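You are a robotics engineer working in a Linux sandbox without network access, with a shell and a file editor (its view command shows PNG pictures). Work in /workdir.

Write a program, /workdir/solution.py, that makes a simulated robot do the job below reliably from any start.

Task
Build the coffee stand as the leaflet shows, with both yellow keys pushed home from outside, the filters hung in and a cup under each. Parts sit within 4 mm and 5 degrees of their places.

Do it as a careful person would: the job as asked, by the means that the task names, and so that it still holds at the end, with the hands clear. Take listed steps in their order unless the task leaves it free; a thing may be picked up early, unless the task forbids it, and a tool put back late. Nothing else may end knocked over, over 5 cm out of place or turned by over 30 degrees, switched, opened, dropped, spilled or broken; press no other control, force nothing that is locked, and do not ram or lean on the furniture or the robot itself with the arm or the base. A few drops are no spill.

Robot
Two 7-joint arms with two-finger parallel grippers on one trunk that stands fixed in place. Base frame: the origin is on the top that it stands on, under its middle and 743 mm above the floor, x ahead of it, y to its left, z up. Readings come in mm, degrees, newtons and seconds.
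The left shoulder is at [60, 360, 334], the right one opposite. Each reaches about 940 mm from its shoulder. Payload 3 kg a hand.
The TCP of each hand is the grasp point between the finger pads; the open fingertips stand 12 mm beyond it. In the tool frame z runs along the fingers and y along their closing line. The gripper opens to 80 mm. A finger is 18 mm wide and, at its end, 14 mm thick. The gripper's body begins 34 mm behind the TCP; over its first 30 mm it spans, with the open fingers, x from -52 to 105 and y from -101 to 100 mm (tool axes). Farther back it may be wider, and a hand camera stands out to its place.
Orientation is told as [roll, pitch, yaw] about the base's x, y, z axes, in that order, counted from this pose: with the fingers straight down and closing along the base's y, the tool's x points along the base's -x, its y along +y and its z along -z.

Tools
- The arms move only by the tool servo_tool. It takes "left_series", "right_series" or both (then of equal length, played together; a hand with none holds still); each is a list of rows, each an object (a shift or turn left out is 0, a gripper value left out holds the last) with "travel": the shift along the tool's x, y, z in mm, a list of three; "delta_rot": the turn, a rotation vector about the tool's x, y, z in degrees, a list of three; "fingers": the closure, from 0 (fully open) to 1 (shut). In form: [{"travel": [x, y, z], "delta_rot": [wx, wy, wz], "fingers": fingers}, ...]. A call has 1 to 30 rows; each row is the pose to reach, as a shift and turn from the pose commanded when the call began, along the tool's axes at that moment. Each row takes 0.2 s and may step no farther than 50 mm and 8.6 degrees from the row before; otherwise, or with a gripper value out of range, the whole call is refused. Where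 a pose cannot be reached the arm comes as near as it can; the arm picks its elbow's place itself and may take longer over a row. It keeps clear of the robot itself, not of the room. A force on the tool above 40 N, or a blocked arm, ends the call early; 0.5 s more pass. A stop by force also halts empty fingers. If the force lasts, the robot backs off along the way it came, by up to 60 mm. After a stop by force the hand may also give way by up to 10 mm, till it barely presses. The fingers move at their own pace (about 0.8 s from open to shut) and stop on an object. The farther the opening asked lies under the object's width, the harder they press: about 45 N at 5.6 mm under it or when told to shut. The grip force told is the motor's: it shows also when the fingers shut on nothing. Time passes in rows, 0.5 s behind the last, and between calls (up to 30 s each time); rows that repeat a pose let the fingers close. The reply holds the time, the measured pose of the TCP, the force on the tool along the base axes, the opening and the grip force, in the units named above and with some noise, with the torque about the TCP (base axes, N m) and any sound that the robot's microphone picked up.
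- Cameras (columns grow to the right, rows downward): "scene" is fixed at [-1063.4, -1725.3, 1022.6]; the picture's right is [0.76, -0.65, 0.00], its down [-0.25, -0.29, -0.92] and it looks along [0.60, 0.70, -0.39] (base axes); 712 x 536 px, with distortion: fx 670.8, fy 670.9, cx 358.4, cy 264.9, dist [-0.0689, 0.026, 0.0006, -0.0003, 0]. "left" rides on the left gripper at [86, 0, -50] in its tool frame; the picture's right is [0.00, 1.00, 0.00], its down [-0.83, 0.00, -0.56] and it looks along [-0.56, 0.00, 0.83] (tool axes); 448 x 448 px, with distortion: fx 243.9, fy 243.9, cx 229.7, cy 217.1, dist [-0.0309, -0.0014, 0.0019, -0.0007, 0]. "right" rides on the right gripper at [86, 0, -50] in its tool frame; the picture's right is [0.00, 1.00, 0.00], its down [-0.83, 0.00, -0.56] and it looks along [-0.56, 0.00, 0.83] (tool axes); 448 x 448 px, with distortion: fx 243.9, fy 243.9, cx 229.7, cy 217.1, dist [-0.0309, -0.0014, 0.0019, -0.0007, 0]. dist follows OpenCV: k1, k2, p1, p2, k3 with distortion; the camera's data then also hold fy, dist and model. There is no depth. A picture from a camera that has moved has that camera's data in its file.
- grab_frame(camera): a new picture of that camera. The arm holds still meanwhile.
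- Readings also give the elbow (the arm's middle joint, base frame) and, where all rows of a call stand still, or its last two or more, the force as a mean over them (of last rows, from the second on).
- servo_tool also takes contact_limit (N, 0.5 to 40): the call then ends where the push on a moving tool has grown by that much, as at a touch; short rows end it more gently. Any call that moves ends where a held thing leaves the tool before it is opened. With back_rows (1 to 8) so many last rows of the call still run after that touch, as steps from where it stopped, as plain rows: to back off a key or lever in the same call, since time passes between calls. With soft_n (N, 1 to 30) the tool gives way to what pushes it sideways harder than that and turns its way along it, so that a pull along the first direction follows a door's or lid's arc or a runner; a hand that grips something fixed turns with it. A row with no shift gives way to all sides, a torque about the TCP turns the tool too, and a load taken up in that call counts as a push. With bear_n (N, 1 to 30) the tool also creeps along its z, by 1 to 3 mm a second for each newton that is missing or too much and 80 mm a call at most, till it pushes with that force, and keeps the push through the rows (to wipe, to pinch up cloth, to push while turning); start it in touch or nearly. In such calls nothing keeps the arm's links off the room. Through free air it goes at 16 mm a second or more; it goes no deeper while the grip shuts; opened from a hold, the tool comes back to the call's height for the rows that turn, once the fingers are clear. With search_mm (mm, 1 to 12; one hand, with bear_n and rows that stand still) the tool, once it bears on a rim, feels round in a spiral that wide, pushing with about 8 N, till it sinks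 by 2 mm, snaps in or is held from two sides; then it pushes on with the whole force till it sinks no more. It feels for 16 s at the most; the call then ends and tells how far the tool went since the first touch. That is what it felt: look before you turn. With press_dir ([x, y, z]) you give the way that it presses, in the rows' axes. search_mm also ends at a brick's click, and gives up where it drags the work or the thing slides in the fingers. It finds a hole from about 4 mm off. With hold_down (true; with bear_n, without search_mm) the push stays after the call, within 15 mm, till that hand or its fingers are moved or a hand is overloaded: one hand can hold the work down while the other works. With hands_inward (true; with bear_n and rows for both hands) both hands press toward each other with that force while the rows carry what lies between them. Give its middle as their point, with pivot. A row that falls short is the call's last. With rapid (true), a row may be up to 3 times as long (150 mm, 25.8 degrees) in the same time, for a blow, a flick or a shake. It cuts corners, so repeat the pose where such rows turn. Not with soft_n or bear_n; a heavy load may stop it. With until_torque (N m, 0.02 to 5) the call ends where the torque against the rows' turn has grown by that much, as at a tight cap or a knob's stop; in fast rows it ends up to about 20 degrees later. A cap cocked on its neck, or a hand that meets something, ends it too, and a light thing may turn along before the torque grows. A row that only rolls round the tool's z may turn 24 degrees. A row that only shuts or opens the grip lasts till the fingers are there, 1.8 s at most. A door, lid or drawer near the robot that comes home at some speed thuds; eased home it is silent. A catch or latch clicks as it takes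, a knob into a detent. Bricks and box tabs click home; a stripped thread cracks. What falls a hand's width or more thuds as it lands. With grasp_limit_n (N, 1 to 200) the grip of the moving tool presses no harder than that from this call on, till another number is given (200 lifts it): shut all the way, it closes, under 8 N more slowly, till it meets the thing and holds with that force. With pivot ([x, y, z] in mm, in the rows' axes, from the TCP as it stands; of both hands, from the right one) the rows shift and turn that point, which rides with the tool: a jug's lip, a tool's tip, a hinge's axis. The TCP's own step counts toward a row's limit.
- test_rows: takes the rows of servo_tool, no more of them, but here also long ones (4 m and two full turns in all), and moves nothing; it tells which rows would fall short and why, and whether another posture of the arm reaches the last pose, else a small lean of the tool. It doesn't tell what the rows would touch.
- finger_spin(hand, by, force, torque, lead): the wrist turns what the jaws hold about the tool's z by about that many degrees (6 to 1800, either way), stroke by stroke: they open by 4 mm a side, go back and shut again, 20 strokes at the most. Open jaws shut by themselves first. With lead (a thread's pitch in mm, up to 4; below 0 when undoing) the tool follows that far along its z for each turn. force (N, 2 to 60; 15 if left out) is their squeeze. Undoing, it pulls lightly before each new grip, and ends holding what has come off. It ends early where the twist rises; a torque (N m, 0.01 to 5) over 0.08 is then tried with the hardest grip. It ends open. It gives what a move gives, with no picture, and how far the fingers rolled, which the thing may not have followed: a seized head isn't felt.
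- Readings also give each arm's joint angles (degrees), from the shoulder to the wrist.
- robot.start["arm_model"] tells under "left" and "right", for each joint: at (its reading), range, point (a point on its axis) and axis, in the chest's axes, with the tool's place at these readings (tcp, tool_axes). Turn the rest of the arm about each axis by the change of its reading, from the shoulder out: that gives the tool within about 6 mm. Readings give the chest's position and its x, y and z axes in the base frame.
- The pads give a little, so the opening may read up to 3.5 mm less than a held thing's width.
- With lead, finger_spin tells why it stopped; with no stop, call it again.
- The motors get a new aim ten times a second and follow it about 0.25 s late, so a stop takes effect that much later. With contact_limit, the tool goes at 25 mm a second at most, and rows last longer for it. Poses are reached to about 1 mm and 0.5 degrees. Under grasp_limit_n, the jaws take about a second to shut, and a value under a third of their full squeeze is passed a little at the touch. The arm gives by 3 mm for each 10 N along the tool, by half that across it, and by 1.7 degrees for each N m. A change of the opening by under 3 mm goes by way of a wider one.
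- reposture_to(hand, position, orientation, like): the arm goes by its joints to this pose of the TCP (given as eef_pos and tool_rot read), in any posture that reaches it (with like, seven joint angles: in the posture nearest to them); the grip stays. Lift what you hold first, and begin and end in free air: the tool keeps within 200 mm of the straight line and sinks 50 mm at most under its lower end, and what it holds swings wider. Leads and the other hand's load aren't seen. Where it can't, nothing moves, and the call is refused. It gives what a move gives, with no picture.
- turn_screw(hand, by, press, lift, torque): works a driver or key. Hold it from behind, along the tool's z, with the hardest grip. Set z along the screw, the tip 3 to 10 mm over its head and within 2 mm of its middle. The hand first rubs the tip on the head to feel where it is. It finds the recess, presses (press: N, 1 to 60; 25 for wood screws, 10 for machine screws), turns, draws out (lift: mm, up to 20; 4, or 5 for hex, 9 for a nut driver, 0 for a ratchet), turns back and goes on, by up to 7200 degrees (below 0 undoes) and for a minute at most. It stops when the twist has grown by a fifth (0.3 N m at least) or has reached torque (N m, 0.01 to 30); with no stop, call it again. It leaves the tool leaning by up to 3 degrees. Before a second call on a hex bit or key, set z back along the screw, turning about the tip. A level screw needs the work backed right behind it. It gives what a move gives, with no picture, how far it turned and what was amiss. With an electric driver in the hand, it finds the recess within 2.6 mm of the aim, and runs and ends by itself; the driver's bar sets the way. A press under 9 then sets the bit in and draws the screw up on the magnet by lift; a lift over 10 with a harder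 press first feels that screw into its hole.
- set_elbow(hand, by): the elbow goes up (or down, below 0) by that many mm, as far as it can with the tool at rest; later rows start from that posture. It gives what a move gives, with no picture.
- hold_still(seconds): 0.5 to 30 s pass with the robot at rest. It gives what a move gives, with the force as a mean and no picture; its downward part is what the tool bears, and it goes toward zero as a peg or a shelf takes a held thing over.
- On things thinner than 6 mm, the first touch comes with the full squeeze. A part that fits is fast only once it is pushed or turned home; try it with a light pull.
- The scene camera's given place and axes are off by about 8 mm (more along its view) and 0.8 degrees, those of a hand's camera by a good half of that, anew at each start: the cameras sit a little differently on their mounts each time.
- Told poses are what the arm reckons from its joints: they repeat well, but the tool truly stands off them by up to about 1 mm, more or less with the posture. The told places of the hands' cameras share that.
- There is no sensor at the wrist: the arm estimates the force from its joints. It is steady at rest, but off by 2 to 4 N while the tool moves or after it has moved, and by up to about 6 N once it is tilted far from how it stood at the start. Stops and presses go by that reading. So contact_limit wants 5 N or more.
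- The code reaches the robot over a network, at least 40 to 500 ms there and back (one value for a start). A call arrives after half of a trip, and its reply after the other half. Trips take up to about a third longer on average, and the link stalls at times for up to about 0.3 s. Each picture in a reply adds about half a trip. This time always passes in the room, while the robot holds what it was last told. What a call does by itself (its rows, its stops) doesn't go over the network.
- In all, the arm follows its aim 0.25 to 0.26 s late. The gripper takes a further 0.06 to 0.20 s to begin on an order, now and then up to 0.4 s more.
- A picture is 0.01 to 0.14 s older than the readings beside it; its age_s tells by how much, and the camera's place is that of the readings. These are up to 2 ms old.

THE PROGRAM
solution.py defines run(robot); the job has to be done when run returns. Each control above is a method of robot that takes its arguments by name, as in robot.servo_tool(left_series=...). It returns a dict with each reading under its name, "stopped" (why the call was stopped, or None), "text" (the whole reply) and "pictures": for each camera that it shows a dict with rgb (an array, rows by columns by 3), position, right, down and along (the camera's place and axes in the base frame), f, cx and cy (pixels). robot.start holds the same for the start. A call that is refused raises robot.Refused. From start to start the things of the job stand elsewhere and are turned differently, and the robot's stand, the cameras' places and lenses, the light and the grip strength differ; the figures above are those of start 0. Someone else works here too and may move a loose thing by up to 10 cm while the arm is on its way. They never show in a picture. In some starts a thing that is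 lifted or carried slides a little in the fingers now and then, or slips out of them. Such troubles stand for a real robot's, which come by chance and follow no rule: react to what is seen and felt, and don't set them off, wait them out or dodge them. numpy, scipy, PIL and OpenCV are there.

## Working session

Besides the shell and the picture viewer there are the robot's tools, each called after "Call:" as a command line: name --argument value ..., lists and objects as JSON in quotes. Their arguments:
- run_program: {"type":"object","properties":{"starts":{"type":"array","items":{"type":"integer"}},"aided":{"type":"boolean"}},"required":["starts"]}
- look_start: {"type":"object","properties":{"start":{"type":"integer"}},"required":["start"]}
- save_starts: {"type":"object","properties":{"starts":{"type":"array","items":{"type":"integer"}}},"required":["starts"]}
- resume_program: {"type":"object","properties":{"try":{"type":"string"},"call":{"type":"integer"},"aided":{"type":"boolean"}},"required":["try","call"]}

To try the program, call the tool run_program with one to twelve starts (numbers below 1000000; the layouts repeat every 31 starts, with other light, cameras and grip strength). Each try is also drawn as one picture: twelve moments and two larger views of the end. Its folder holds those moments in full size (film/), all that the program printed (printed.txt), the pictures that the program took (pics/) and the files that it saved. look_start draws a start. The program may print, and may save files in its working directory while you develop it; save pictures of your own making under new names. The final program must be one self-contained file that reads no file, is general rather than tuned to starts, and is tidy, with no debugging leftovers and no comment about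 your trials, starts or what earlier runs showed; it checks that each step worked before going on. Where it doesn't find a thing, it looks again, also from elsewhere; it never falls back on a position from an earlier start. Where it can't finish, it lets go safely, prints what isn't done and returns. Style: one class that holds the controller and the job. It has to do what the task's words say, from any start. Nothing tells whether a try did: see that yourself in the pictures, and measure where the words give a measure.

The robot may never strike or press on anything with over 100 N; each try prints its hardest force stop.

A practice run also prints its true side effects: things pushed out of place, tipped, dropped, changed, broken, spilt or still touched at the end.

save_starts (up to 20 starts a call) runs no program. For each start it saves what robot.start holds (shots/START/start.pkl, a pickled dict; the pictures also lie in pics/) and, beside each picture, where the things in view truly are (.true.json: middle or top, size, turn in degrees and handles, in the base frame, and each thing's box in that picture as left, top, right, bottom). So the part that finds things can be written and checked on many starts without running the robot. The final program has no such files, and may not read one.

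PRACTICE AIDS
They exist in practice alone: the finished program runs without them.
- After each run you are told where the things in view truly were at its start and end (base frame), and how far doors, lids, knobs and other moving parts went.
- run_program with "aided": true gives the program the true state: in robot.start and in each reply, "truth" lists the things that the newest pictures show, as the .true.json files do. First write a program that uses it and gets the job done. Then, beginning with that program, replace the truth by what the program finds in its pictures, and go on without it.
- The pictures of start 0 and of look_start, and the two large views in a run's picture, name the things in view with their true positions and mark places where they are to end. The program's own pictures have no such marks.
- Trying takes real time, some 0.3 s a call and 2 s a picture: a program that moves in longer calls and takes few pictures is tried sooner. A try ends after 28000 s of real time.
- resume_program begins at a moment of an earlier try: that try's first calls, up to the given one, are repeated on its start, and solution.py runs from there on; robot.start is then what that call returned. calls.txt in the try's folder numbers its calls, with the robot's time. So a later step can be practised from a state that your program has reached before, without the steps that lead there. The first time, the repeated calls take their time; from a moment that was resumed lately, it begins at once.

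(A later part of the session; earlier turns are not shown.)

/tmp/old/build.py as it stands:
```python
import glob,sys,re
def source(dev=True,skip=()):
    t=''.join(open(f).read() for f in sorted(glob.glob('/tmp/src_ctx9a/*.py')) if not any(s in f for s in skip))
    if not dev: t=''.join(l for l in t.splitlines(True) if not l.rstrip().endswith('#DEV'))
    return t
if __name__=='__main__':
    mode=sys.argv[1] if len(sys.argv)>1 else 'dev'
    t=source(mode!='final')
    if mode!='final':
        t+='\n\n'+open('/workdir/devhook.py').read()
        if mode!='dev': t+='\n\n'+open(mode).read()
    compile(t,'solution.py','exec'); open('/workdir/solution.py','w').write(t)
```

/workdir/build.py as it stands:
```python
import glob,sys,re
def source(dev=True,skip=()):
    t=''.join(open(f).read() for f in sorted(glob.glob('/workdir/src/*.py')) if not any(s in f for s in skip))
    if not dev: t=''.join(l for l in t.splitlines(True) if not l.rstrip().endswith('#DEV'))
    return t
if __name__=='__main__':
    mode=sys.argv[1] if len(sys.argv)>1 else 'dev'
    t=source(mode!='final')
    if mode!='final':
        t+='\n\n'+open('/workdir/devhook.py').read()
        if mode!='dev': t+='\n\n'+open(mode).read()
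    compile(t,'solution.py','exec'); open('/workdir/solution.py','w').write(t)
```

```bash
cd /workdir && cat src/60_plan.py
```

```text
    # ------------------------------------------------------------------- planning a move

    def hand_room(self, tools, opening, things, floor=0):
        """The room that the hand has at each pose; a coarse look first spares most of the work."""
        balls = hand_balls(opening)
        rooms = self.room(self.spread(tools, balls[::9]), things, 36, floor)
        close = np.flatnonzero((rooms > 0) & (rooms < 35))
        if len(close):
            rooms[close] = self.room(self.spread(np.array(tools)[close], balls), things, 15, floor)
        return np.minimum(rooms, 15)

    def stroke_room(self, tools, ways, opening, things, floor=0, shares=(0, 0.15, 0.35, 0.65, 1)):
        """The hand's least room on the straight ways that lead to the poses from the given offsets."""
        tools, rooms = np.array(tools), np.full(len(tools), 15.0)
        for share in shares:
            alive = np.flatnonzero(rooms > 0)
            if len(alive):
                poses = tools[alive]
                poses[:, :3, 3] += share * np.broadcast_to(ways, (len(tools), 3))[alive]
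                rooms[alive] = np.minimum(rooms[alive], self.hand_room(poses, opening, things, floor))
        return rooms

    @staticmethod
    def sweep_room(points, way, things):
        """The least gap between the things and points that are moved along a way of offsets."""
        steps = resample([(0, 0, 0), *way], 8)[0]
        return distance_to(things, (points + steps[:, None]).reshape(-1, 3), 12).min()

    def way_out(self, thing, others, movable, up):
        """The way on which a thing comes free, and the things that would be lifted with it."""
        points = points_of(thing)
        if thing.kind == 'key' and thing.pose[2, 3] > SHOULDER_Z:
            return [-36 * thing.pose[:3, 0], -36 * thing.pose[:3, 0] + up / 2], []
        if thing.kind != 'filter':
            return [up / 9, up], [t for t in movable if self.sweep_room(points, [up], [t]) < (3 if t.kind == 'filter' else -1)]
        asides = [up / 9] + [carry(turn('z', yaw), step) for step in ((20, 0, 25), (45, 0, 4)) for yaw in range(0, 360, 30)]
        ways = [[aside, aside * [1, 1, 0] + 1.2 * up] for aside in asides]
        rooms = [min(self.sweep_room(points[::2], way, others), 1.5) - 0.03 * np.hypot(*way[0][:2]) for way in ways]
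        return ways[np.argmax(rooms)], []

    def open_grasps(self, thing, grasps, others, movable, way):
        """The grasps that the hand can come in to, each with a cost and the things that are in its way."""
        found = []
        near = [t for t in others if distance_to([t], points_of(thing)[::5], 260).min() < 260]
        for opening, group in itertools.groupby(sorted(grasps, key=lambda g: g.opening), lambda g: g.opening):
            group = list(group)
            tools = np.array([thing.pose @ g.pose for g in group])
            costs = np.where(self.stroke_room(tools, -HOVER * tools[:, :3, 2], opening, [thing]) > 0.4, 0, np.inf)
            blockers = [[] for _ in group]
            for other in near:
                alive = np.flatnonzero(costs < np.inf)
                if not len(alive):
                    break
                rooms = self.stroke_room(tools[alive], -HOVER * tools[alive, :3, 2], opening, [other], -99)
                for offset in way:
                    shares = np.linspace(0, 1, int(np.linalg.norm(offset) / 30) + 2)[1:]
                    rooms = np.minimum(rooms, self.stroke_room(tools[alive], offset, opening, [other], -99, shares))
                blocked = rooms < (1 if other.kind != 'filter' else 7 if other.seat else 4)
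                costs[alive] += np.where(blocked, toll(other) if other in movable else np.inf, 1.5 * ramp(rooms, 12, 1))
                for i in alive[blocked]:
                    blockers[i].append(other)
            found += [Record(grasp=g, cost=g.cost + c, blockers=b) for g, c, b in zip(group, costs, blockers) if c < np.inf]
        return sorted(found, key=lambda option: option.cost)

    def stroke(self, hand, postures, costs, tools, things, swing=0.9):
        """The first posture from which the arm follows a row of tool poses with ease, at its first pose."""
        low, high = self.arms[hand].limits
        for angles in postures[costs < np.inf]:
            found, reached = self.solve(hand, np.array(tools), np.tile(angles, (len(tools), 1)), pull=0, rounds=12)
            if (reached.all() and np.abs(found - angles).max() < swing and np.minimum(found - low, high - found).min() > 0.1
                    and self.arm_room(hand, found, things, PARKED).min() > 6):
                return found[0]
        return None

    def pickups(self, thing, grasps, others, movable, way, effort=FAIR):
        """The ways in which either arm can come to a thing and take it along a way, the best first."""
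        grasps = [g for g in grasps if (thing.pose @ g.pose)[2, 2] < (-0.55 if effort < THOROUGH else 0)]
        options = self.open_grasps(thing, grasps, others, movable, way)
        spare = self.chance.permutation(np.arange(15, len(options)))[:effort]
        options = options[:15] + [options[i] for i in spare]
        found = []
        for hand in HANDS if options else ():
            tools = [thing.pose @ option.grasp.pose for option in options]
            for option, tool, postures, costs in zip(options, tools, *self.postures(hand, tools, swung=effort == THOROUGH)):
                if costs[0] < np.inf:
                    stay = [t for t in others if t not in option.blockers]
                    row = [tool @ shift(z=-HOVER), tool, *(moved(tool, w) for w in way)]
                    found.append(Record(thing=thing, hand=hand, grasp=option.grasp, blockers=option.blockers, way=way,
                                        cost=option.cost + costs[0] + self.doubt(hand, thing, option.grasp),
                                        taking=functools.cache(functools.partial(self.stroke, hand, postures, costs, row, stay))))
        return sorted(found, key=lambda pickup: pickup.cost)

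    def doubt(self, hand, thing, chosen):
        """A cost for ways that are like those that went wrong before."""
        return sum(0.4 + 1.5 * (gap(chosen.pose, frame)[1] < 20)
                   for other, kind, frame in self.failures if (other, kind) == (hand, thing.kind))

    def liftings(self, thing, others, movable=(), effort=FAIR):
        """The pickups that bring a thing clear of all around it: straight up or, at an arm's foot, outward."""
        out = min(((self.middle(thing) - arm.points[0]) * [1, 1, 0] for arm in self.arms.values()), key=np.linalg.norm)
        for up in (HOVER * UP, 70 * unit(out) + 55 * UP):
            way, burdens = self.way_out(thing, others, movable, up)
            found = self.pickups(thing, GRASPS[thing.kind](thing.pose[2, :3]), [t for t in others if t not in burdens],
                                 movable, way, effort)
            if np.linalg.norm(out) > 270 or any(pickup.taking() is not None for pickup in found):
                break
        for pickup in found:
            pickup.blockers = burdens + pickup.blockers
            pickup.cost += sum(map(toll, burdens))
        return found

    def moves(self, pickups, goals, others):
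        """Yields the ways to set a thing down at one of the goals after one of the pickups, the best first."""
        pairs = [(pickup.cost + goal.cost + 0.5 * (1 + tool[2, 2]), pickup, goal, tool)
                 for goal in goals for pickup in pickups
                 if (tool := goal.pose @ pickup.grasp.pose)[2, 2] < 0.3 and (pickup.grasp.seats or goal.place is None)]
        pairs = (pair for pair in sorted(pairs, key=lambda pair: pair[0]) if pair[1].taking() is not None
                 and self.hand_room([pair[3]], pair[1].grasp.opening, others, -3)[0] > 0.5)
        hung = [t for t in others if t.kind == 'filter' and t.seat]
        for _ in range(12):
            batch, options = list(itertools.islice(pairs, 50)), []
            for hand in HANDS:
                own = [pair for pair in batch if pair[1].hand == hand]
                if own:
                    options += zip(own, *self.postures(hand, [pair[3] for pair in own], [pair[1].taking() for pair in own]))
            for (cost, pickup, goal, tool), postures, costs in sorted(options, key=lambda o: o[0][0] + o[2][0]):
                ways = [*goal.way, -HOVER * tool[:3, 2]]
                if costs[0] == np.inf or any(
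                        self.stroke_room([tool] * len(ways), ways, pickup.grasp.opening, things, floor).min() < need
                        for things, floor, need in ((others, -3, 0.5), (hung, -99, 8))):
                    continue
                setting = self.stroke(pickup.hand, postures, costs, [moved(tool, w) for w in ways] + [tool], others)
                if setting is not None:
                    yield Record(**{**vars(pickup), 'cost': cost + costs[0]}, goal=goal, setting=setting)

    def all(self, kind):
        return [thing for thing in self.things if thing.kind == kind]

    def stand(self):
        """The base's pose, turned so that its y axis points to the front, where the handles go."""
        base = self.all('base')[0].pose if self.site is None else self.site
        return base if base[:3, 1] @ self.front > 0 else base @ turn('z', 180)

    def seats(self, kind, side, turns=None):
        """Where a thing of a kind may sit in the stand, on one side of its middle."""
        up, out = np.array([0, 0, 1.0]), side * self.stand()[:3, 0]
        if kind == 'upright':
            places = [shift(side * MORTISE_X, 0, BASE_TOP - TENON) @ turn('yz', -90, yaw) for yaw in (0, 180)]
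            way = [70 * up, (TENON + 12) * up]
        elif kind == 'board':
            places, way = [shift(z=SHOULDER_Z) @ turn('z', yaw) for yaw in (0, 180)], [85 * up, 50 * up]
        elif kind == 'key':
            places = [turn('z', 90 - 90 * side) @ shift(MORTISE_X + 7, 0, BOARD_TOP) @ turn('z', 180)]
            way = [42 * out + 50 * up, 42 * out + 3 * up]
        else:
            places = [shift(side * SEAT_X, 0, SEAT_Z if kind == 'cup' else BOARD_TOP) @ turn('z', 90 + yaw)
                      for yaw in turns or [0]]
            way = [70 * up, 15 * up] if kind == 'cup' else [125 * up, 95 * up]
        return [spot(self.stand() @ place, way, place=place, side=side, final=not turns) for place in places]

    def free_seats(self, thing, turns=None):
        """The seats that no other thing of its kind fills; those next to one that is still loose cost more."""
        fellows = [other for other in self.all(thing.kind) if other is not thing]
        taken = [other.seat.side for other in fellows if other.seat]
        seats = [seat for side in sides_of(thing.kind) if side not in taken for seat in self.seats(thing.kind, side, turns)]
        for seat in seats if thing.kind == 'upright' else ():
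            seat.cost += 2 * ramp(distance_to(list(filter(self.loose, fellows)), seat.pose[None, :3, 3], 300)[0], 300, 100)
        return seats

    def homes(self):
        """The goals for the rack when it goes back: its own place, or very near it."""
        home = self.all('rack')[0].pose if self.rack_home is None else self.rack_home
        others = [t for t in self.things if t.kind != 'rack' and not self.loose(t)]
        offsets = [(0, 0, 0)] + [carry(turn('z', way), (far, 0, 0)) for far in (16, 34) for way in range(0, 360, 60)]
        homes = [spot(moved(home, offset) @ turn('z', yaw), LOWERING, np.linalg.norm(offset) / 10 + abs(yaw) / 8, final=True)
                 for offset in offsets for yaw in (0, -14, 14)]
        return [goal for goal in homes if distance_to(others, points_of(part('rack', goal.pose)), 5).min() > 3]

    def built(self, kinds):
        """The stand's parts of these kinds, as they will sit."""
        return [part(kind, self.stand() if kind == 'base' else self.seats(kind, side)[0].pose)
                for kind in kinds for side in sides_of(kind)]

    @staticmethod
    def loose(thing):
        return thing.kind in ASIDE and thing.seat is None

    def chart_table(self, views):
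        """Notes which points lie well within the table's top; returns nooks where a thing may lie unnoticed."""
        xs, ys = (np.arange(low - 100, high + 100, 20) for low, high in TABLE)
        points = lattice(xs, ys, [0])
        bare, seen = np.zeros(len(points)), np.zeros(len(points))
        for view in views:
            shown = self.in_sight(view, points, self.things)
            bare[shown] += self.sample(self.colour(view, 'plain'), self.project(view, points[shown]))
            seen += shown
        nearest, robot = distance_to(self.found(), points, 300), distance_to(self.all('trunk'), points, 90)
        top = (((bare > 0.7 * seen) | (nearest < 60) | (robot < 90)) & (nearest < 300)).reshape(len(xs), -1).astype(np.uint8)
        if not len(self.top):
            self.top = points[cv2.erode(top, np.ones((7, 7)), borderValue=0).ravel() > 0, :2]
        within = cv2.erode(cv2.morphologyEx(top, cv2.MORPH_CLOSE, np.ones((7, 7))), np.ones((5, 5)), borderValue=0)
        doubt = np.exp(-bare / 2) * (nearest > 4) * (robot > 10) * (points[:, 0] > 40)
        doubt, nooks = cv2.GaussianBlur(within * doubt.reshape(top.shape), (0, 0), 1.5).ravel(), []
        for _ in range(4):
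            nooks.append(points[np.argmax(doubt)] + 20 * UP)
            doubt[np.linalg.norm(points - nooks[-1], axis=1) < 180] = 0
        return nooks

    def off_top(self, points):
        """How far each point lies beside the inner part of the table's top, once that is known."""
        return np.linalg.norm(points[:, None, :2] - self.top, axis=2).min(1) if len(self.top) else np.zeros(len(points))

    def rests(self, thing, clear_of, count):
        """Places on the table, as goals, where a thing is in nobody's way and easy to take up again."""
        kind, ways, tries = thing.kind, ways_to_lay(thing), 20000
        reserved = self.built(STEPS[:1]) + ([part('rack', self.rack_home)] if self.rack_home is not None and kind != 'rack' else [])
        if self.site is not None:
            reserved.append(part('base', blend(self.all('base')[0].pose, self.site, 0.5)))
        places = self.top[self.chance.integers(len(self.top), size=tries)] + self.chance.uniform(-8, 8, (tries, 2))
        lyings, yaws = self.chance.integers(len(ways), size=tries), self.chance.uniform(0, 360, tries)
        if kind in ('rack', 'board'):       # as a rule, a small shift makes room enough
            places[::3] = self.chance.normal(self.middle(thing)[:2], 120, places[::3].shape)
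            yaws[::3] = self.chance.normal(heading(thing.pose), 20, yaws[::3].shape)
        frames = np.tile(np.eye(4), (tries, 1, 1))
        frames[:, :3, :3], frames[:, :2, 3] = Rotation.from_rotvec(np.outer(yaws, UP), degrees=True).as_matrix(), places
        afters = frames @ np.array([way.after for way in ways])[lyings]
        points = self.spread(afters, load_points(kind)[::len(load_points(kind)) // 64])[..., :3]
        cells = np.round((points[..., :2] - self.top[0]) / 20) @ [1000, 1]
        fits = np.flatnonzero(np.isin(cells, np.round((self.top - self.top[0]) / 20) @ [1000, 1]).all(1))
        needs = [(self.besides(thing), 45 if kind == 'filter' else 22), (reserved, 45)]
        needs += [([other], min(20 + 15 * thing.shifts, 50) + 85 * (other.kind != 'stroke')) for other in clear_of]
        for step, (things, need) in itertools.product((8, 1), needs):
            probes = points[fits[:tries if step > 1 else 1500], ::step]
            fits = fits[:len(probes)][(distance_to(things, probes.reshape(-1, 3), need + 1) > need).reshape(probes.shape[:2]).all(1)]
        crowding = self.all('rack') if kind != 'rack' and any(map(self.loose, self.all('upright'))) else []
        crowding += self.all('leaflet') + self.all('trunk') if kind in ('cup', 'key', 'filter') else []
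        gaps, spare, leeway = (distance_to(things, points[fits].reshape(-1, 3), 230).reshape(-1, points.shape[1]).min(1)
                               for things in (self.besides(thing), reserved, crowding))
        outward = places[fits, None] - [arm.points[0, :2] for arm in self.arms.values()]
        reach = np.linalg.norm(outward, axis=2)
        costs = (ramp(gaps, 110, 20) + ramp(spare, 130, 45) + ramp(leeway, 230, 130) + ramp(reach.min(1), 560, 720)
                 + np.linalg.norm(places[fits] - self.middle(thing)[:2], axis=1) / (200 if kind == 'rack' else 700))
        ranks = costs + 2 * ramp(reach.min(1), 360, 220) + ramp(reach.max(1), 700, 900) * (kind != 'rack')
        if kind == 'upright':       # it is stood up most easily when its head points away from an arm
            ranks += 2 * ramp(((unit(outward) * afters[fits, None, :2, 0]).sum(2) * (np.abs(reach - 500) < 180)).max(1), 0.9, 0.3)
        if kind == 'rack':          # it is safest when it can stay just over the table, and is hardly turned
            for i in np.argsort(ranks)[:150]:
                skims = gap(thing.pose, afters[fits[i]])[1] < 60 and not self.swept(thing, afters[fits[i]])
                ranks[i], costs[i] = ranks[i] - 4 * skims, costs[i] - 4 * skims
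            costs += 4
        best = np.argsort(ranks + self.chance.uniform(0, 0.7, len(fits)))[:count]
        return [spot(frames[i] @ ways[lyings[i]].pose, LOWERING, cost + ways[lyings[i]].cost, after=afters[i])
                for i, cost in zip(fits[best], costs[best])]

    def later_world(self, thing):
        """The other things as they will be when a thing's turn has come."""
        earlier = STEPS[:(*STEPS, 'rack').index(thing.kind)]
        return [t for t in self.besides(thing) if t.kind not in earlier] + self.built(earlier)

    def onward(self, thing, rest):
        """What it will cost to bring a thing from a rest to its place, when its turn has come."""
        others = self.later_world(thing)
        pickups = self.liftings(part(thing.kind, rest.after), others, effort=BRIEF)
        seats = self.homes() if thing.kind == 'rack' else [s for s in self.free_seats(thing) if rest.side in (None, s.side)]
        move = next(self.moves(pickups, seats, others), None)
        if move:
            return min(move.cost, 15)
        if thing.kind == 'filter' and rest.place is None and (move := next(self.moves(pickups, self.free_seats(thing, ASKEW), others), None)):
            return min(move.cost + DETOUR, 15)
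        return 15 if any(pickup.taking() is not None for pickup in pickups) else 25

    def detour(self, thing, pickups, rests):
        """The best move to one of the rests, counting the way on from there."""
        best, tried = None, []
        for move in self.moves(pickups, rests, self.besides(thing)):
            if move.goal not in tried:
                tried.append(move.goal)
                onward = self.onward(thing, move.goal)
                move.cost += DETOUR + onward
                best = move if best is None or move.cost < best.cost else best
                if len(tried) > 14 or (len(tried) > 2 and best.cost < move.cost - onward + 7):
                    break
        return best

    def move_aside(self, thing, pickups, keep=()):
        """The best move to a rest on the table; where the handiest rests don't serve, many more are weighed."""
        best = None
        for count in (45, 600) if any(pickup.taking() is not None for pickup in pickups) else ():
            move = self.detour(thing, pickups, self.rests(thing, keep, count))
            best = min(filter(None, (best, move)), key=lambda m: m.cost, default=None)
            if best and best.cost < pickups[0].cost + DETOUR + 15:
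                break
        return best

    def best_move(self, thing, pickups, goals, keep):
        """The cheapest move to one of the goals, straight or by way of a rest; with no goals, to a rest."""
        move = next(self.moves(pickups, goals, self.besides(thing)), None)
        if move is None and goals and thing.kind == 'filter' and thing.seat is None:
            move = self.detour(thing, pickups, self.free_seats(thing, ASKEW))
        if move is None or (move.cost > pickups[0].cost + 6 and thing.kind != 'filter'):
            move = min(filter(None, (move, self.move_aside(thing, pickups, keep))), key=lambda m: m.cost, default=None)
        return move

    def next_move(self, thing, goals=(), keep=()):
        """The next move toward bringing a thing to one of the goals, or else out of the way of `keep`."""
        others = self.besides(thing)
        movable = [t for t in others if self.loose(t) and t not in keep]
        for effort in (FAIR, THOROUGH):
            pickups = self.liftings(thing, others, movable, effort)
            while move := pickups and self.best_move(thing, pickups, goals, keep):
                if not move.blockers:
                    return move
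                blocker = min(move.blockers, key=lambda t: t.kind != 'filter')
                strokes = [part('stroke', moved(thing.pose @ move.grasp.pose, offset)) for offset in (0, move.way[-1])]
                if first := self.next_move(blocker, (), [*keep, thing, *strokes]):
                    return Record(**{**vars(first), 'cost': move.cost})
                movable.remove(blocker)
                pickups = [pickup for pickup in pickups if blocker not in pickup.blockers]
        return None

    def choose_site(self):
        """A pose for the base at which both its ends are in easy reach; None if it may stay."""
        base = self.all('base')[0]
        fixed = [t for t in self.besides(base) if not self.loose(t)]
        shoulders = np.array([arm.points[0, :2] for arm in self.arms.values()])
        square = np.clip(-heading(base.pose) % 180 - 90, -24, 24)
        options = []
        for x, y, spin in lattice(np.arange(-120, 260, 12), np.arange(-180, 260, 12), (0, square / 2, square)):
            site = moved(base.pose, (x, y, 0)) @ turn('z', spin)
            reach = np.linalg.norm(carry(site, [(s * 186, 0, 0) for s in SIDES])[:, None, :2] - shoulders, axis=2)
            cramp = 12 * ramp(reach.min(), 305, 250) + 6 * ramp(reach.max(), 780, 900) + abs(square - spin) / 20
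            options.append((cramp + np.hypot(x, y) / 150 + bool(x or y or spin), site))
        best, least = None, np.inf
        for cost, site in sorted(options, key=lambda option: option[0])[:400]:
            if cost < least:
                cost += 12 * ramp(distance_to(fixed, carry(site, BASE_RIM), 200).min(), 125, 45)
                cost += sum(ASIDE.get(t.kind, np.inf) for t in self.swept(base, site)) / 2
                best, least = (site, cost) if cost < least else (best, least)
        return best if best is not None and max(gap(best, base.pose)) > 1 else None

    def swept(self, thing, placed):
        """The things that the base or the rack would hit on a straight way over the table to a pose."""
        body = BASE_RIM if thing.kind == 'base' else load_points(thing.kind)[::3]
        shares = np.linspace(0, 1, int(max(gap(thing.pose, placed)) / 10) + 2)
        points = np.vstack([carry(blend(thing.pose, placed, share), body) for share in shares])
        return [t for t in self.besides(thing)
                if distance_to([t], points, 12).min() < min(distance_to([t], points[:len(body)], 12).min() - 1, 8)]

    def may_skim(self, move):
        """Whether the held rack can be kept just over the table all the way to its goal."""
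        hand, thing, others = move.hand, move.thing, self.besides(move.thing)
        tools = [self.bring(hand, blend(thing.pose, move.goal.pose, share)) for share in np.linspace(0, 1, 12)]
        return (not self.swept(thing, move.goal.pose) and self.hand_room(tools, move.grasp.opening, others).min() > 3
                and self.stroke(hand, self.joints(hand)[None], np.zeros(1), tools, others, 1.4) is not None)

    def hemmed_in(self, thing):
        """Whether the parts that come before a thing will make it hard to take from where it lies."""
        later = self.later_world(thing)
        stand = [t for t in later if t not in self.things]
        if distance_to(stand, points_of(thing), 150).min() > 140:
            return False
        costs = [next((p.cost for p in self.liftings(thing, things, [t for t in self.things if self.loose(t)], BRIEF)
                       if p.grasp.seats and p.taking() is not None), np.inf)
                 for things in (later, [t for t in later if t not in stand])]
        return costs[0] >= costs[1] + 2
```

```bash
cd /workdir && sed -n '1,16p;60,108p;138,400p' src/40_find.py; cat devhook.py
```

```text
    # ------------------------------------------------------------------ finding the things

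    @staticmethod
    def tint(view):
        """Each pixel's redness, blueness and brightness, as logarithms."""
        logs = np.log(cv2.GaussianBlur(view.rgb.astype(np.float32), (0, 0), 1) + 4)
        return np.dstack([logs[..., 0] - logs[..., 1], logs[..., 2] - logs[..., 1], logs[..., 1]])

    def learn_table(self, hand, views):
        """Notes how the table looks to a camera, which tells the camera's colour cast."""
        top = lattice(np.arange(130, 560, 10), np.arange(-650, 400, 10), [0])
        spots = [self.project(view, top) for view in views]
        self.table_tint[hand] = np.median(np.vstack(
            [self.sample(self.tint(v), s[self.in_picture(v, s)]) for v, s in zip(views, spots)]), axis=0)

        best, apart = scores.max(0), max(10, int(min(body.high[:2] - middle[:2]) / cell))
        for _ in range(12):
            i, j = np.unravel_index(np.argmax(best), best.shape)
            if best[i, j] < 0.12:
                break
            yield (shift(xs[i + radius], ys[j + radius], level + looks.rest)
                   @ turn('z', looks.yaws[np.argmax(scores[:, i, j])]) @ pose(-middle))
            best[max(i - apart, 0):i + apart + 1, max(j - apart, 0):j + apart + 1] = 0

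    def spots(self, name, views, area):
        """Places over an area at which several views show a small patch of the named colour."""
        patches, rays = [], []
        for view in views:
            mask = (self.colour(view, name) > 0.5).astype(np.uint8)
            _, labels, stats, centres = cv2.connectedComponentsWithStats(mask)
            small = (stats[:, 4] >= 12) & (stats[:, 4] < 5000) & self.in_picture(view, np.nan_to_num(centres))
            for i in np.flatnonzero(small):
                left, top, width, height, size = stats[i]
                small[i] = mask[max(top - 12, 0):top + height + 12, max(left - 12, 0):left + width + 12].sum() < 2 * size
            patch = small[labels].astype(np.float32)
            patches.append(0.6 * cv2.GaussianBlur(patch, (0, 0), 1.5) + 0.8 * cv2.GaussianBlur(patch, (0, 0), 5))
            if small.any():
                rays += [(self.camera(view)[:3, 3], ray) for ray in self.rays(view, centres[small]) if ray[2] < -0.3]
        if not rays:
            return []
        heights = np.arange(2, 250, 2.0)
        points = np.vstack([eye + np.outer((heights - eye[2]) / ray[2], ray) for eye, ray in rays])
        support, doubt = np.zeros(len(points)), np.zeros(len(points))
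        for view, patch in zip(views, patches):
            pixels = self.project(view, points)
            seen, value = self.in_picture(view, pixels), self.sample(patch, pixels)
            support, doubt = support + seen * value, doubt + seen * (1 - value)
        within = np.all([(points[:, i] > low) & (points[:, i] < high) for i, (low, high) in enumerate(area)], axis=0)
        score = np.where(within & (support > 1.25), support - 0.25 * doubt, -np.inf).reshape(len(rays), -1)
        eyes, ways = np.array(rays).transpose(1, 0, 2)
        across = np.eye(3) - ways[:, :, None] * ways[:, None]
        places = []
        while len(places) < 7 and score.max() > -1:
            ray, step = np.unravel_index(np.argmax(score), score.shape)
            place = points[ray * len(heights) + step]
            for reach in (12, 6, 4, 4):
                misses = (across @ (eyes - place)[..., None])[..., 0]
                weight = 1 / (1 + (np.linalg.norm(misses, axis=1) / reach) ** 4)
                place = place + np.linalg.solve(np.tensordot(weight, across, 1) + 0.01 * np.eye(3), weight @ misses)
            score[ray], score[np.linalg.norm(misses, axis=1) < 14] = -np.inf, -np.inf
            if all(np.linalg.norm(place - other) > 15 for other in places):
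                places.append(place)
        return places

        colour = self.colour(view, LOOKS[kind].mark)
        return cv2.GaussianBlur(np.dstack([colour * telling, telling]).astype(np.float32), (0, 0), 1.5)

    def stray_guesses(self, kind, views, area):
        """Yields, place by place, the likely poses of a thing that may have fallen anyhow."""
        body, clues, chance = SHAPES[kind], [self.clue(kind, view) for view in views], np.random.default_rng(0)
        size, middle = np.linalg.norm(body.high - body.low), (body.low + body.high) / 2
        inside, outside = colour_probes(kind)

        def share(points, chosen):
            total = sum(self.sample(clues[i], self.project(views[i], points.reshape(-1, 3))) for i in chosen)
            return (total[:, 0] / (total[:, 1] + 0.7)).reshape(points.shape[:-1])

        def rate(poses, chosen):
            points = self.spread(poses @ pose(-middle), np.r_[inside, outside])[..., :3]
            shares = share(points, chosen)
            return (shares[:, :len(inside)].mean(1) - shares[:, len(inside):].mean(1)
                    - 0.3 * ramp(points[:, :len(inside), 2].min(1), -1, -15))

        def varied(poses, spread, lean):
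            steps = chance.normal(0, 1, (len(poses), 6)) * spread * np.r_[1, 1, 1, np.array([lean, lean, 1]) * 3 / size]
            poses = poses.copy()
            poses[:, :3, 3] += steps[:, :3]
            poses[:, :3, :3] = Rotation.from_rotvec(steps[:, 3:]).as_matrix() @ poses[:, :3, :3]
            return poses

        cells = lattice(*[np.arange(low, high, 8) for low, high in area], np.r_[6:110:8, 206:250:8])
        support = share(cells, range(len(views))) - 0.15 * ramp(cells[:, 2], 30, 200)
        cells, support = cells[support > 0.3], support[support > 0.3]
        fellows = distance_to([t for t in self.things if t.kind in (*ALIKE[kind], 'trunk')], cells, 9)
        borne = (fellows > 8) & ((cells[:, 2] < 60) | (distance_to(self.found(), cells, size) < size / 3))
        cells, support = cells[borne], support[borne]
        for _ in range(4):
            if not len(cells):
                return
            place = cells[np.argmax(support)]
            around = np.linalg.norm(cells - place, axis=1) < size / 2
            near = self.best_views(place, views)
            chosen, lean = [i for i, view in enumerate(views) if any(view is v for v in near)], float(size > 200)
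            seeds = chance.choice(cells[around], 3000, p=support[around] ** 4 / (support[around] ** 4).sum())
            cells, support = cells[~around], support[~around]
            spins = Rotation.from_rotvec(np.outer(chance.uniform(0, 7, 3000), UP)).as_matrix()
            spins = spins @ chance.choice([way.pose[:3, :3] for way in LYING[kind]], 3000)
            spins[:int(1500 * lean)] = Rotation.random(3000, chance).as_matrix()[:int(1500 * lean)]
            poses = np.tile(np.eye(4), (3000, 1, 1))
            poses[:, :3, :3], poses[:, :3, 3] = spins, seeds + (spins @ (middle - chance.choice(inside, 3000))[..., None])[..., 0]
            poses = poses[np.argsort(-rate(poses, chosen))[:80]]
            for spread in (10, 7, 5, 3, 2, 1):
                brood = np.concatenate([poses[None], varied(np.tile(poses, (20, 1, 1)), spread * size ** 0.5 / 10, lean).reshape(20, -1, 4, 4)])
                ratings = rate(brood.reshape(-1, 4, 4), chosen).reshape(21, -1)
                poses, ratings = brood[ratings.argmax(0), np.arange(len(poses))], ratings.max(0)
            poses = [p @ pose(-middle) for p in poses[ratings > max(0.75 * ratings.max(), 0.1)]]
            yield near, self.best_guesses(kind, poses, near, 6)

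    def best_guesses(self, kind, poses, views, count):
        """Those of the poses whose edges fit the views best, and that differ from each other."""
        guesses = []
        for i in np.argsort(-self.edge_rating(kind, poses, views)):
            if len(guesses) < count and all(np.any(np.greater(gap(poses[i], other), (20, 15))) for other in guesses):
                guesses.append(poses[i])
        return guesses

    def filter_guesses(self, place, views):
        """Poses of a filter whose grip is at a green spot."""
        inside, outside = lattice(np.arange(-21, 22, 7), [-4.5, 4.5], [-4.5, 4.5]), lattice([-33, 33], [0], [0])
        poses = [pose(place) @ turn('yz', rise, yaw) for rise in range(-80, 81, 16) for yaw in range(0, 180, 12)]
        chance = np.random.default_rng(0)
        for spread in (6, 4, 2, 1, 0):
            ratings = self.colour_rating('green', poses, inside, outside, views)
            grip = poses[np.argmax(ratings)]
            poses = [grip] + [grip @ twist(step) for step in chance.normal(0, spread, (150, 6)) * [1.5, .6, .6, 0, .04, .04]]
        if ratings.max() < 0.3:
            return []
        poses = [grip @ turn('xz', roll, end) @ shift(-np.mean(GRIP_X), 0, -GRIP_Z)
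                 for end in (0, 180) for roll in range(0, 360, 10)]
        poses = [p for p in poses if carry(p, np.r_[ring(0, 40, 3), [(0, 0, -85)]])[:, 2].min() > -18
                 and (p[2, 2] > -0.5 or p[2, 3] < 60)]
        return self.best_guesses('filter', poses, views, 3)

    def best_views(self, point, views, count=5):
        """The views that show a point from nearest and steepest."""
        seeing = [v for v in views if self.in_picture(v, self.project(v, point[None]))[0]]
        offsets = [self.camera(v)[:3, 3] - point for v in seeing]
        return [seeing[i] for i in np.argsort([o @ o / max(o[2], 1) for o in offsets])[:count]]

    def guesses(self, kind, views, area):
        """Yields, for each place where such a thing may lie as usual, the views of it and its likely poses."""
        if kind == 'filter':
            for place in self.spots('green', views, area):
                near = self.best_views(place, views)
                yield near, self.filter_guesses(place, near)
        for guess in self.flat_guesses(kind, views, area) if LOOKS[kind].top else ():
            near, poses = self.best_views(self.middle(part(kind, guess)), views), [guess]
            if kind == 'upright':
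                poses.append(guess @ shift(228) @ turn('z', 180))
            elif kind == 'leaflet':
                poses.append(guess @ shift(200) @ turn('z', 180))
            elif kind == 'cup':
                cup = part(kind, guess)
                self.snap(cup, near, FLAT * (np.arange(6) < 3), 8)
                poses = self.handle_guesses(cup, near)
            yield near, poses

    def handle_ratings(self, cup, views):
        """How well the views show a cup's handle at each turn of the cup, two degrees apart."""
        turns = cup.pose @ np.array([turn('z', yaw) for yaw in range(0, 360, 2)])
        ratings, others = np.zeros(len(turns)), [part('bowl', cup.pose)] + self.besides(cup)
        for view in views:
            camera = self.camera(view)
            edges = np.array([outline(SHAPES['handle'], carry(inverse(placed), camera[:3, 3])) for placed in turns])[:, :, ::4]
            directions = (edges[:, 1] @ turns[:, :3, :3].transpose(0, 2, 1)).reshape(-1, 3)
            points = (edges[:, 0] @ turns[:, :3, :3].transpose(0, 2, 1) + cup.pose[:3, 3]).reshape(-1, 3)
            seen = self.in_sight(view, points, others) & (np.abs((unit(points - camera[:3, 3]) * directions).sum(1)) < 0.93)
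            if seen.any():
                local = carry(inverse(camera), points[seen])
                error, strength, _ = self.match_edges(view, local, directions[seen] @ camera[:3, :3], 2)
                shown = strength * np.exp(-(error / np.maximum(1, 220 / local[:, 2])) ** 2) - 0.3
                ratings += np.bincount(np.flatnonzero(seen) // edges.shape[2], shown, len(turns))
        return ratings

    def handle_guesses(self, cup, views):
        """The two likeliest poses of a cup whose body is known."""
        ratings, yaws = self.handle_ratings(cup, views), np.arange(0, 360, 2)
        first = yaws[np.argmax(ratings)]
        second = yaws[np.argmax(np.where(np.cos(np.radians(yaws - first)) < 0.96, ratings, -np.inf))]
        return [cup.pose @ turn('z', yaw) for yaw in (first, second)]

    def twins(self, thing, views):
        """Other poses in which a fallen thing would fill nearly the same room."""
        if thing.kind == 'cup':
            flipped = part('cup', thing.pose @ shift(z=58) @ turn('x', 180))
            return self.handle_guesses(thing, views) + self.handle_guesses(flipped, views)
        return [thing.pose @ shift(210) @ turn('z', 180)] if thing.kind == 'upright' else []

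    @staticmethod
    def middle(thing):
        body = SHAPES[thing.kind]
        return carry(thing.pose, (body.low + body.high) / 2)

    def overlaps(self, thing, others, share=0.2):
        """Whether a thing would stand inside one of the others, or is one of them seen again."""
        edges = carry(thing.pose, SHAPES[thing.kind].points[::6])
        edges += 2 * unit(self.middle(thing) - edges) - [0, 0, 1]
        return ((distance_to(others, edges, 5) < -0.5).mean() > share or edges[:, 2].min() < -15
                or any(np.linalg.norm(self.middle(t) - self.middle(thing)) < 18
                       for t in others if t.kind == thing.kind))

    def flattened(self, thing):
        """The nearest pose in which a thing lies flat on the table or on another thing."""
        way = max(LYING[thing.kind], key=lambda way: way.pose[2, :3] @ thing.pose[2, :3])
        spin = Rotation.align_vectors(UP, thing.pose[:3, :3] @ way.pose[2, :3])[0].as_matrix()
        placed = pose(self.middle(thing), spin) @ pose(-self.middle(thing)) @ thing.pose
        under = np.r_[self.middle(thing)[None], (points_of(thing)[::9] + self.middle(thing)) / 2] * [1, 1, 0]
        levels = [level for level in LEVELS
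                  if not level or distance_to(self.besides(thing), under + (level - 1) * UP, 1).min() < 0]
        placed[2, 3] = min(way.pose[2, 3] + np.array(levels), key=lambda z: abs(z - placed[2, 3]))
        return placed

    def locate(self, thing, views, spread=8):
        """Fits a thing to the views. One that can fall is taken to lie flat unless it clearly leans."""
        if thing.kind not in ALIKE:
            return self.refit(thing, views, LOOKS[thing.kind].freedom, spread)
        if thing.kind in ('upright', 'board') and thing.pose[2, 2] < 0:     # both its faces are alike
            thing.pose = thing.pose @ shift(z=14 * (thing.kind == 'board')) @ turn('x', 180)
        flat, leaning = part(thing.kind, self.flattened(thing)), part(thing.kind, thing.pose)
        known, self.things = self.things, self.besides(thing)
        self.refit(flat, views, FLAT, spread)
        if flat.match < 0.7:
            self.refit(leaning, views, FREE, spread)
            again = part(thing.kind, self.flattened(leaning))
            self.refit(again, views, FLAT, spread / 2)
            flat = max(flat, again, key=merit)
        leans = np.any(np.greater(gap(leaning.pose, self.flattened(leaning)), (5, 4))) and points_of(leaning)[:, 2].min() > -5
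        best = leaning if leans and leaning.match > flat.match + 0.12 and merit(leaning) > merit(flat) else flat
        self.things, thing.pose, thing.match, thing.seen = known, best.pose, best.match, best.seen

    def credible(self, thing, views):
        """Whether a fitted thing matches the views, has its colour, and rests on something."""
        if thing.kind not in ALIKE or thing.match < LOOKS[thing.kind].least:
            return thing.match >= LOOKS[thing.kind].least
        points = points_of(thing)
        air = min(points[:, 2].min(), distance_to(self.besides(thing), points, 9).min())
        return air < 7 and self.off_top(points).min() < 120 and self.has_colour(thing, views)

    def has_colour(self, thing, views):
        points = carry(thing.pose, colour_probes(thing.kind)[0])
        return self.colour_at(LOOKS[thing.kind].mark, points, views, 0)[0].mean() > 0.2

    def detect(self, kind, views, wanted, area=TABLE, fallen=False):
        """Up to so many things of a kind that the views show and that aren't known yet, best first."""
        found, guesses = [], itertools.islice(self.guesses(kind, views, area), 4 if fallen else None)
        if kind in ALIKE and (fallen or kind == 'key'):
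            guesses = itertools.chain(guesses, self.stray_guesses(kind, views, area))
        for near, poses in guesses:
            tries = [part(kind, p) for p in poses]
            tries = [t for t in tries if not self.overlaps(t, self.things + [f for f in found if plain(f)], 0.5)]
            for thing in tries:
                self.locate(thing, near)
            best = max(tries, key=merit, default=None)
            for twin in self.twins(best, near) if fallen and best and best.match > 0.25 else ():
                tries.append(part(kind, twin))
                self.locate(tries[-1], near)
            if self.chatty: print('   ', kind, [(self.middle(t).round(), t.pose[2, :3].round(1), round(heading(t.pose)), round(float(t.match), 2), int(t.seen)) for t in tries])  #DEV
            tries = [t for t in tries if self.credible(t, near) and not self.overlaps(t, self.things)]
            ranked, found = sorted(found + sorted(tries, key=merit)[-1:], key=lambda t: -(merit(t) if fallen else t.match)), []
            for thing in ranked:
                found += [] if self.overlaps(thing, found) else [thing]
            if sum(map(plain, found)) >= wanted:
                break
        return found[:wanted]

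    def found(self):
        return [thing for thing in self.things if thing.kind in LOOKS]

    def missing(self, kind):
        return LOOKS[kind].count - sum(thing.kind == kind for thing in self.things)

    def calibrate(self, views):
        """Fits the cameras' mounts to the largest things, and then exactly to the finger pads."""
        own = {hand: [view for view in views if view.hand == hand] for hand in HANDS}
        for hand in HANDS:
            self.find_pads(hand, own[hand], 14)
            self.learn_table(hand, own[hand])
        for kind in ('base', 'board', 'rack', 'upright'):
            self.things += self.detect(kind, views, self.missing(kind))
        self.fit(self.found(), views, reaches=(8, 6, 6, 4, 4, 3, 3, 2, 2), calibrate=True)
        for hand in HANDS:
            self.find_pads(hand, own[hand], 2)
        self.fit(self.found(), views, reaches=(3, 2, 2, 2), calibrate=True, pads=True)
        self.things = [thing for thing in self.things if thing.kind != 'upright']
# ---- dev only
import sys, time, pickle, os, traceback, json, warnings
np.set_printoptions(precision=1, suppress=True, linewidth=200)
LIMIT = 1500
class Dev(CoffeeStand):
    def __init__(self, robot):
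        self.logf = open('log.txt', 'w'); self.t0 = time.time(); self.ncall = 0; self.truth = robot.start.get('truth')
        if robot.start.get('t', 1) > 0.01:
            d, c = [l.split() for l in open('/workdir/resume.txt') if l.split()[0].split('start')[1].split('_')[0] == str(start_no())][-1]
            vars(self).update(pickle.load(open('/workdir/runs/%s/ck%s.pkl' % (d, c), 'rb')))
            [(t.__dict__.setdefault('pinches', int(t.__dict__.get('checked', 0))), t.__dict__.setdefault('rough', False)) for t in self.things]
            self.robot = robot; self.resumed = True; self.state = dict(self.state, **robot.start)
        else:
            self.resumed = False
            super().__init__(robot)
    def checkpoint(self):
        d = {k: v for k, v in vars(self).items() if k not in ('robot', 'logf', 't0', 'resumed')}
        d['state'] = {k: v for k, v in self.state.items() if k != 'pictures'}
        pickle.dump(d, open('ck%d.pkl' % self.ncall, 'wb')); self.log('CHECKPOINT', self.ncall)
    def log(self, *a):
        print('[%d %.0fs r%.0f]' % (self.ncall, self.state['t'], time.time() - self.t0), *[round(float(x), 2) if isinstance(x, float) else x for x in a], file=self.logf, flush=True)
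    def note(self, *a):
        self.log(*a)
        if a[0] in ('set', 'seek', 'sits') and self.truth:
            key = dict(filter='cloth', board='board', base='base').get(a[1], a[1])
            self.log('    truth', [(t['centre'], t['yaw'], t.get('tilt')) for t in self.truth if key in t['name']], [(t['centre'], t['yaw']) for t in self.truth if 'base' in t['name']], 'mine', [(self.middle(t).round(1).tolist(), round(heading(t.pose))) for t in self.all(a[1])])
    def act(self, control, **k):
        self.ncall += 1
        if self.ncall > LIMIT: raise SystemExit('DEV LIMIT')
        h = k.get('hand') or ('left' if 'left_series' in k else 'right')
        try:
            r = super().act(control, **k)
        except self.robot.Refused as e:
            self.log(' ', control, h, 'REFUSED', e, np.degrees(self.joints(h)).round(), np.round(k.get('like', 0)), np.round(k.get('position', 0))); raise
        s = self.state
        extra = ' '.join('%s=%s' % (a[:6], b) for a, b in k.items() if a not in ('hand', 'left_series', 'right_series', 'position', 'orientation', 'like', 'press_dir'))
        if control == 'reposture_to': extra = 'dq=%.0f' % np.abs(np.array(k['like']) - s[h + '_joint angles']).max()
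        snd = [l for l in s['text'].splitlines() if 'sound' in l.lower() or 'heard' in l.lower() or 'micro' in l.lower()]
        self.log(' ', control[:5], h[0], extra, np.array(s[h + '_eef_pos']), 'F', np.array(s[h + '_contact_force']), 'op', s[h + '_opening'], ('TOUCH' if 'as much as was asked' in (r or '') else (r or '')[:110]), *snd)
        odd = [l for l in s['text'].splitlines() if not l.startswith(('t:', 'left', 'right', 'chest', 'stopped', 'stops so'))]
        if odd: self.log('     TEXT', ' | '.join(odd)[:400])
        return r
    def look(self, hand):
        self.ncall += 1
        r = self.robot.grab_frame(camera=hand); self.truth = r.get('truth')
        shot = dict(cam=hand, pic=r['pictures'][hand], st={k: v for k, v in self.state.items() if k != 'pictures'}, truth=r.get('truth'), call=self.ncall,
                    things=[Record(**vars(t)) for t in self.things], mount=dict(self.mount), tint=dict(self.table_tint), held={h: next((i for i, t in enumerate(self.things) if t is self.held[h]), None) for h in HANDS})
        pickle.dump(shot, open('shot%03d.pkl' % self.ncall, 'wb'))
        self.log('  look', hand[0])
        return self.make_view(hand, r['pictures'][hand])
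    def load_world(self, n):
        self.things, self.mount, self.table_tint, self.top = pickle.load(open('/workdir/sv/full%d.pkl' % n, 'rb'))
        self.things = [part(t.kind, t.pose) for t in self.things]
def start_no():
    return int(os.getcwd().split('start')[-1].split('_')[0])
def run(robot):
    job = Dev(robot)
    pickle.dump({k: v for k, v in robot.start.items() if k != 'pictures'}, open('start.pkl', 'wb'))
    try:
        main(job)
    except (Exception, SystemExit):
        job.log(traceback.format_exc()); print(traceback.format_exc()[-400:])
def main(job):
    job.build()
```

```bash
cd /workdir && python3 build.py final && wc solution.py && awk 'length>120 {print FILENAME":"NR": "length": "$0}' solution.py; python3 -m pyflakes solution.py 2>&1 | head; python3 - <<'E'
import re,ast
src=open('/workdir/solution.py').read()
tree=ast.parse(src)
names=[n.name for n in ast.walk(tree) if isinstance(n,(ast.FunctionDef,))]
for n in tree.body:
    if isinstance(n,ast.Assign):
        for t in n.targets:
            for x in ast.walk(t):
                if isinstance(x,ast.Name): names.append(x.id)
for n in names:
    if len(re.findall(r'\b'+n+r'\b',src))<2: print('unused',n)
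for f in ast.walk(tree):
    if isinstance(f,ast.FunctionDef):
        st={x.id for x in ast.walk(f) if isinstance(x,ast.Name) and isinstance(x.ctx,ast.Store)}|{a.arg for a in f.args.args}
        ld={x.id for x in ast.walk(f) if isinstance(x,ast.Name) and isinstance(x.ctx,ast.Load)}
        u=st-ld-{'_','self'}
        if u: print(f.name,u)
E
```

```text
  2475  17683 143224 solution.py
solution.py:71: 121:     return np.degrees([np.arctan2(-rest[1, 2], rest[1, 1]), np.arctan2(-rest[2, 0], rest[0, 0])]).tolist() + [float(yaw)]
solution.py:425: 129:     around = [grasp(turn('z', yaw) @ shift(z=42) @ turn('y', tilt) @ DOWN @ shift(z=-3 * (abs(tilt) > 40)), 55.5, abs(tilt) / 40)
solution.py:433: 121:               for z in (30, 16, 44) for roll in (0, -15, 15, -30, 30) for tilt in range(45, 136, 15) for yaw in (0, 180)]
solution.py:434: 130:     by_ends = [grasp(shift(z=29) @ turn('z', upmost + roll) @ shift(21) @ turn('y', 90) @ turn('z', yaw) @ DOWN, 58, 3, 74, False)
solution.py:584: 121:     turned = [lying(thing.kind, aim @ twist(np.r_[0, 0, 0, 0.35 * unit(np.cross(up, aim[2, :3]))]), aim) for aim in aims]
solution.py:929: 121:                 small[i] = mask[max(top - 12, 0):top + height + 12, max(left - 12, 0):left + width + 12].sum() < 2 * size
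solution.py:982: 122:         telling = self.in_picture(view, lattice(*map(np.arange, view.rgb.shape[:2]))[:, ::-1]).reshape(view.rgb.shape[:2])
solution.py:1034: 130:             poses[:, :3, :3], poses[:, :3, 3] = spins, seeds + (spins @ (middle - chance.choice(inside, 3000))[..., None])[..., 0]
solution.py:1037: 144:                 brood = np.concatenate([poses[None], varied(np.tile(poses, (20, 1, 1)), spread * size ** 0.5 / 10, lean).reshape(20, -1, 4, 4)])
solution.py:1059: 125:             poses = [grip] + [grip @ twist(step) for step in chance.normal(0, spread, (150, 6)) * [1.5, .6, .6, 0, .04, .04]]
solution.py:1098: 127:             edges = np.array([outline(SHAPES['handle'], carry(inverse(placed), camera[:3, 3])) for placed in turns])[:, :, ::4]
solution.py:1101: 124:             seen = self.in_sight(view, points, others) & (np.abs((unit(points - camera[:3, 3]) * directions).sum(1)) < 0.93)
solution.py:1161: 126:         leans = np.any(np.greater(gap(leaning.pose, self.flattened(leaning)), (5, 4))) and points_of(leaning)[:, 2].min() > -5
solution.py:1192: 127:             ranked, found = sorted(found + sorted(tries, key=merit)[-1:], key=lambda t: -(merit(t) if fallen else t.match)), []
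solution.py:1284: 131:             angles[tried], reached = self.solve(hand, targets[rows], angles[tried], 0.15 * (columns[:, None] < len(POSTURE_SEEDS)))
solution.py:1288: 121:             costs += 4 * (np.abs(angles - before)[..., 4] > 2.2) + 8 * ((angles[..., 5] < 0.2) != (before[..., 5] < 0.2))
solution.py:1368: 121:                 offset = (0, 0, (70, 140, 220, 320)[attempt // 2]) if attempt < 8 else self.chance.normal((0, 0, 90), 80)
solution.py:1429: 127:             return [up / 9, up], [t for t in movable if self.sweep_room(points, [up], [t]) < (3 if t.kind == 'filter' else -1)]
solution.py:1430: 124:         asides = [up / 9] + [carry(turn('z', yaw), step) for step in ((20, 0, 25), (45, 0, 4)) for yaw in range(0, 360, 30)]
solution.py:1456: 124:             found += [Record(grasp=g, cost=g.cost + c, blockers=b) for g, c, b in zip(group, costs, blockers) if c < np.inf]
solution.py:1464: 124:             if (reached.all() and np.abs(found - angles).max() < swing and np.minimum(found - low, high - found).min() > 0.1
solution.py:1478: 124:             for option, tool, postures, costs in zip(options, tools, *self.postures(hand, tools, swung=effort == THOROUGH)):
solution.py:1484: 130:                                         taking=functools.cache(functools.partial(self.stroke, hand, postures, costs, row, stay))))
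solution.py:1519: 124:                     options += zip(own, *self.postures(hand, [pair[3] for pair in own], [pair[1].taking() for pair in own]))
solution.py:1559: 124:         seats = [seat for side in sides_of(thing.kind) if side not in taken for seat in self.seats(thing.kind, side, turns)]
solution.py:1561: 123:             seat.cost += 2 * ramp(distance_to(list(filter(self.loose, fellows)), seat.pose[None, :3, 3], 300)[0], 300, 100)
solution.py:1569: 125:         homes = [spot(moved(home, offset) @ turn('z', yaw), LOWERING, np.linalg.norm(offset) / 10 + abs(yaw) / 8, final=True)
solution.py:1592: 125:         top = (((bare > 0.7 * seen) | (nearest < 60) | (robot < 90)) & (nearest < 300)).reshape(len(xs), -1).astype(np.uint8)
solution.py:1610: 132:         reserved = self.built(STEPS[:1]) + ([part('rack', self.rack_home)] if self.rack_home is not None and kind != 'rack' else [])
solution.py:1628: 133:             fits = fits[:len(probes)][(distance_to(things, probes.reshape(-1, 3), need + 1) > need).reshape(probes.shape[:2]).all(1)]
solution.py:1639: 130:             ranks += 2 * ramp(((unit(outward) * afters[fits, None, :2, 0]).sum(2) * (np.abs(reach - 500) < 180)).max(1), 0.9, 0.3)
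solution.py:1658: 124:         seats = self.homes() if thing.kind == 'rack' else [s for s in self.free_seats(thing) if rest.side in (None, s.side)]
solution.py:1662: 142:         if thing.kind == 'filter' and rest.place is None and (move := next(self.moves(pickups, self.free_seats(thing, ASKEW), others), None)):
solution.py:1843: 121:         limits = [(25, 80), (25, 180)] * bool(self.held[hand]) + [(25, 750), (14, 750), (7, 750)]    # loads are kept low
solution.py:1914: 126:         rooms = reached * np.minimum(self.hand_room(tools, self.opening(hand), things), self.arm_room(hand, postures, things))
solution.py:1928: 125:         ratings = self.colour_rating('green', [thing.pose @ turn('z', yaw) for yaw in yaws], *colour_probes('filter'), views)
solution.py:1970: 124:         distance, angle = np.linalg.norm(self.middle(thing) - self.middle(part(thing.kind, seat))), gap(thing.pose, seat)[1]
solution.py:2028: 123:         for thing in sorted(self.found(), key=lambda t: (t.kind != 'base', STEPS.index(t.kind) if t.seat else 0, t.match)):
solution.py:2051: 125:                     self.things += self.detect(kind, near, self.missing(kind), [(x - 190, x + 190) for x in place[:2]], True)
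solution.py:2090: 122:             other.sure &= other is not thing and distance_to([thing], points_of(other), 3).min() > 2.5 or bool(other.seat)
solution.py:2108: 121:         if thing.kind != 'filter' and thing.seen > 30 and (thing.match < looks.held or gap(thing.pose, expected)[1] > 8):
solution.py:2242: 127:                 self.slide(hand, moved(self.tool(hand), self.short_of(hand, moved(placed, near), unit(near)) * unit(near)), 30)
solution.py:2249: 127:             thing.sure = self.confirm(thing, views) and plain(thing) and np.all(np.less(gap(thing.pose, goal.after), (12, 10)))
solution.py:2259: 121:         return next(self.moves([pickup], goals, self.besides(move.thing)), None) or self.move_aside(move.thing, [pickup])
solution.py:2267: 130:         rooms = self.room(self.spread([pose(o) for o in offsets], load), others, 60, -99) + self.hand_room(tools, 80, others, -99)
solution.py:2358: 132:         pickups = self.pickups(base, GRASPS['base'](UP), others, list(filter(self.loose, others)), [(self.site - base.pose)[:3, 3]])
solution.py:2434: 123:         done = [t.kind for t in self.found() if t.seat and t.seat.final and not t.rough and (t.pinches or t.kind != 'key')]
solution.py:2435: 129:         left = [f'{LOOKS[kind].count - done.count(kind)} x {kind}' for kind in STEPS[1:] if done.count(kind) < LOOKS[kind].count]
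python3.13: No module named pyflakes
unused run
unused __init__
in_picture {'body'}
survey {'costs'}
```

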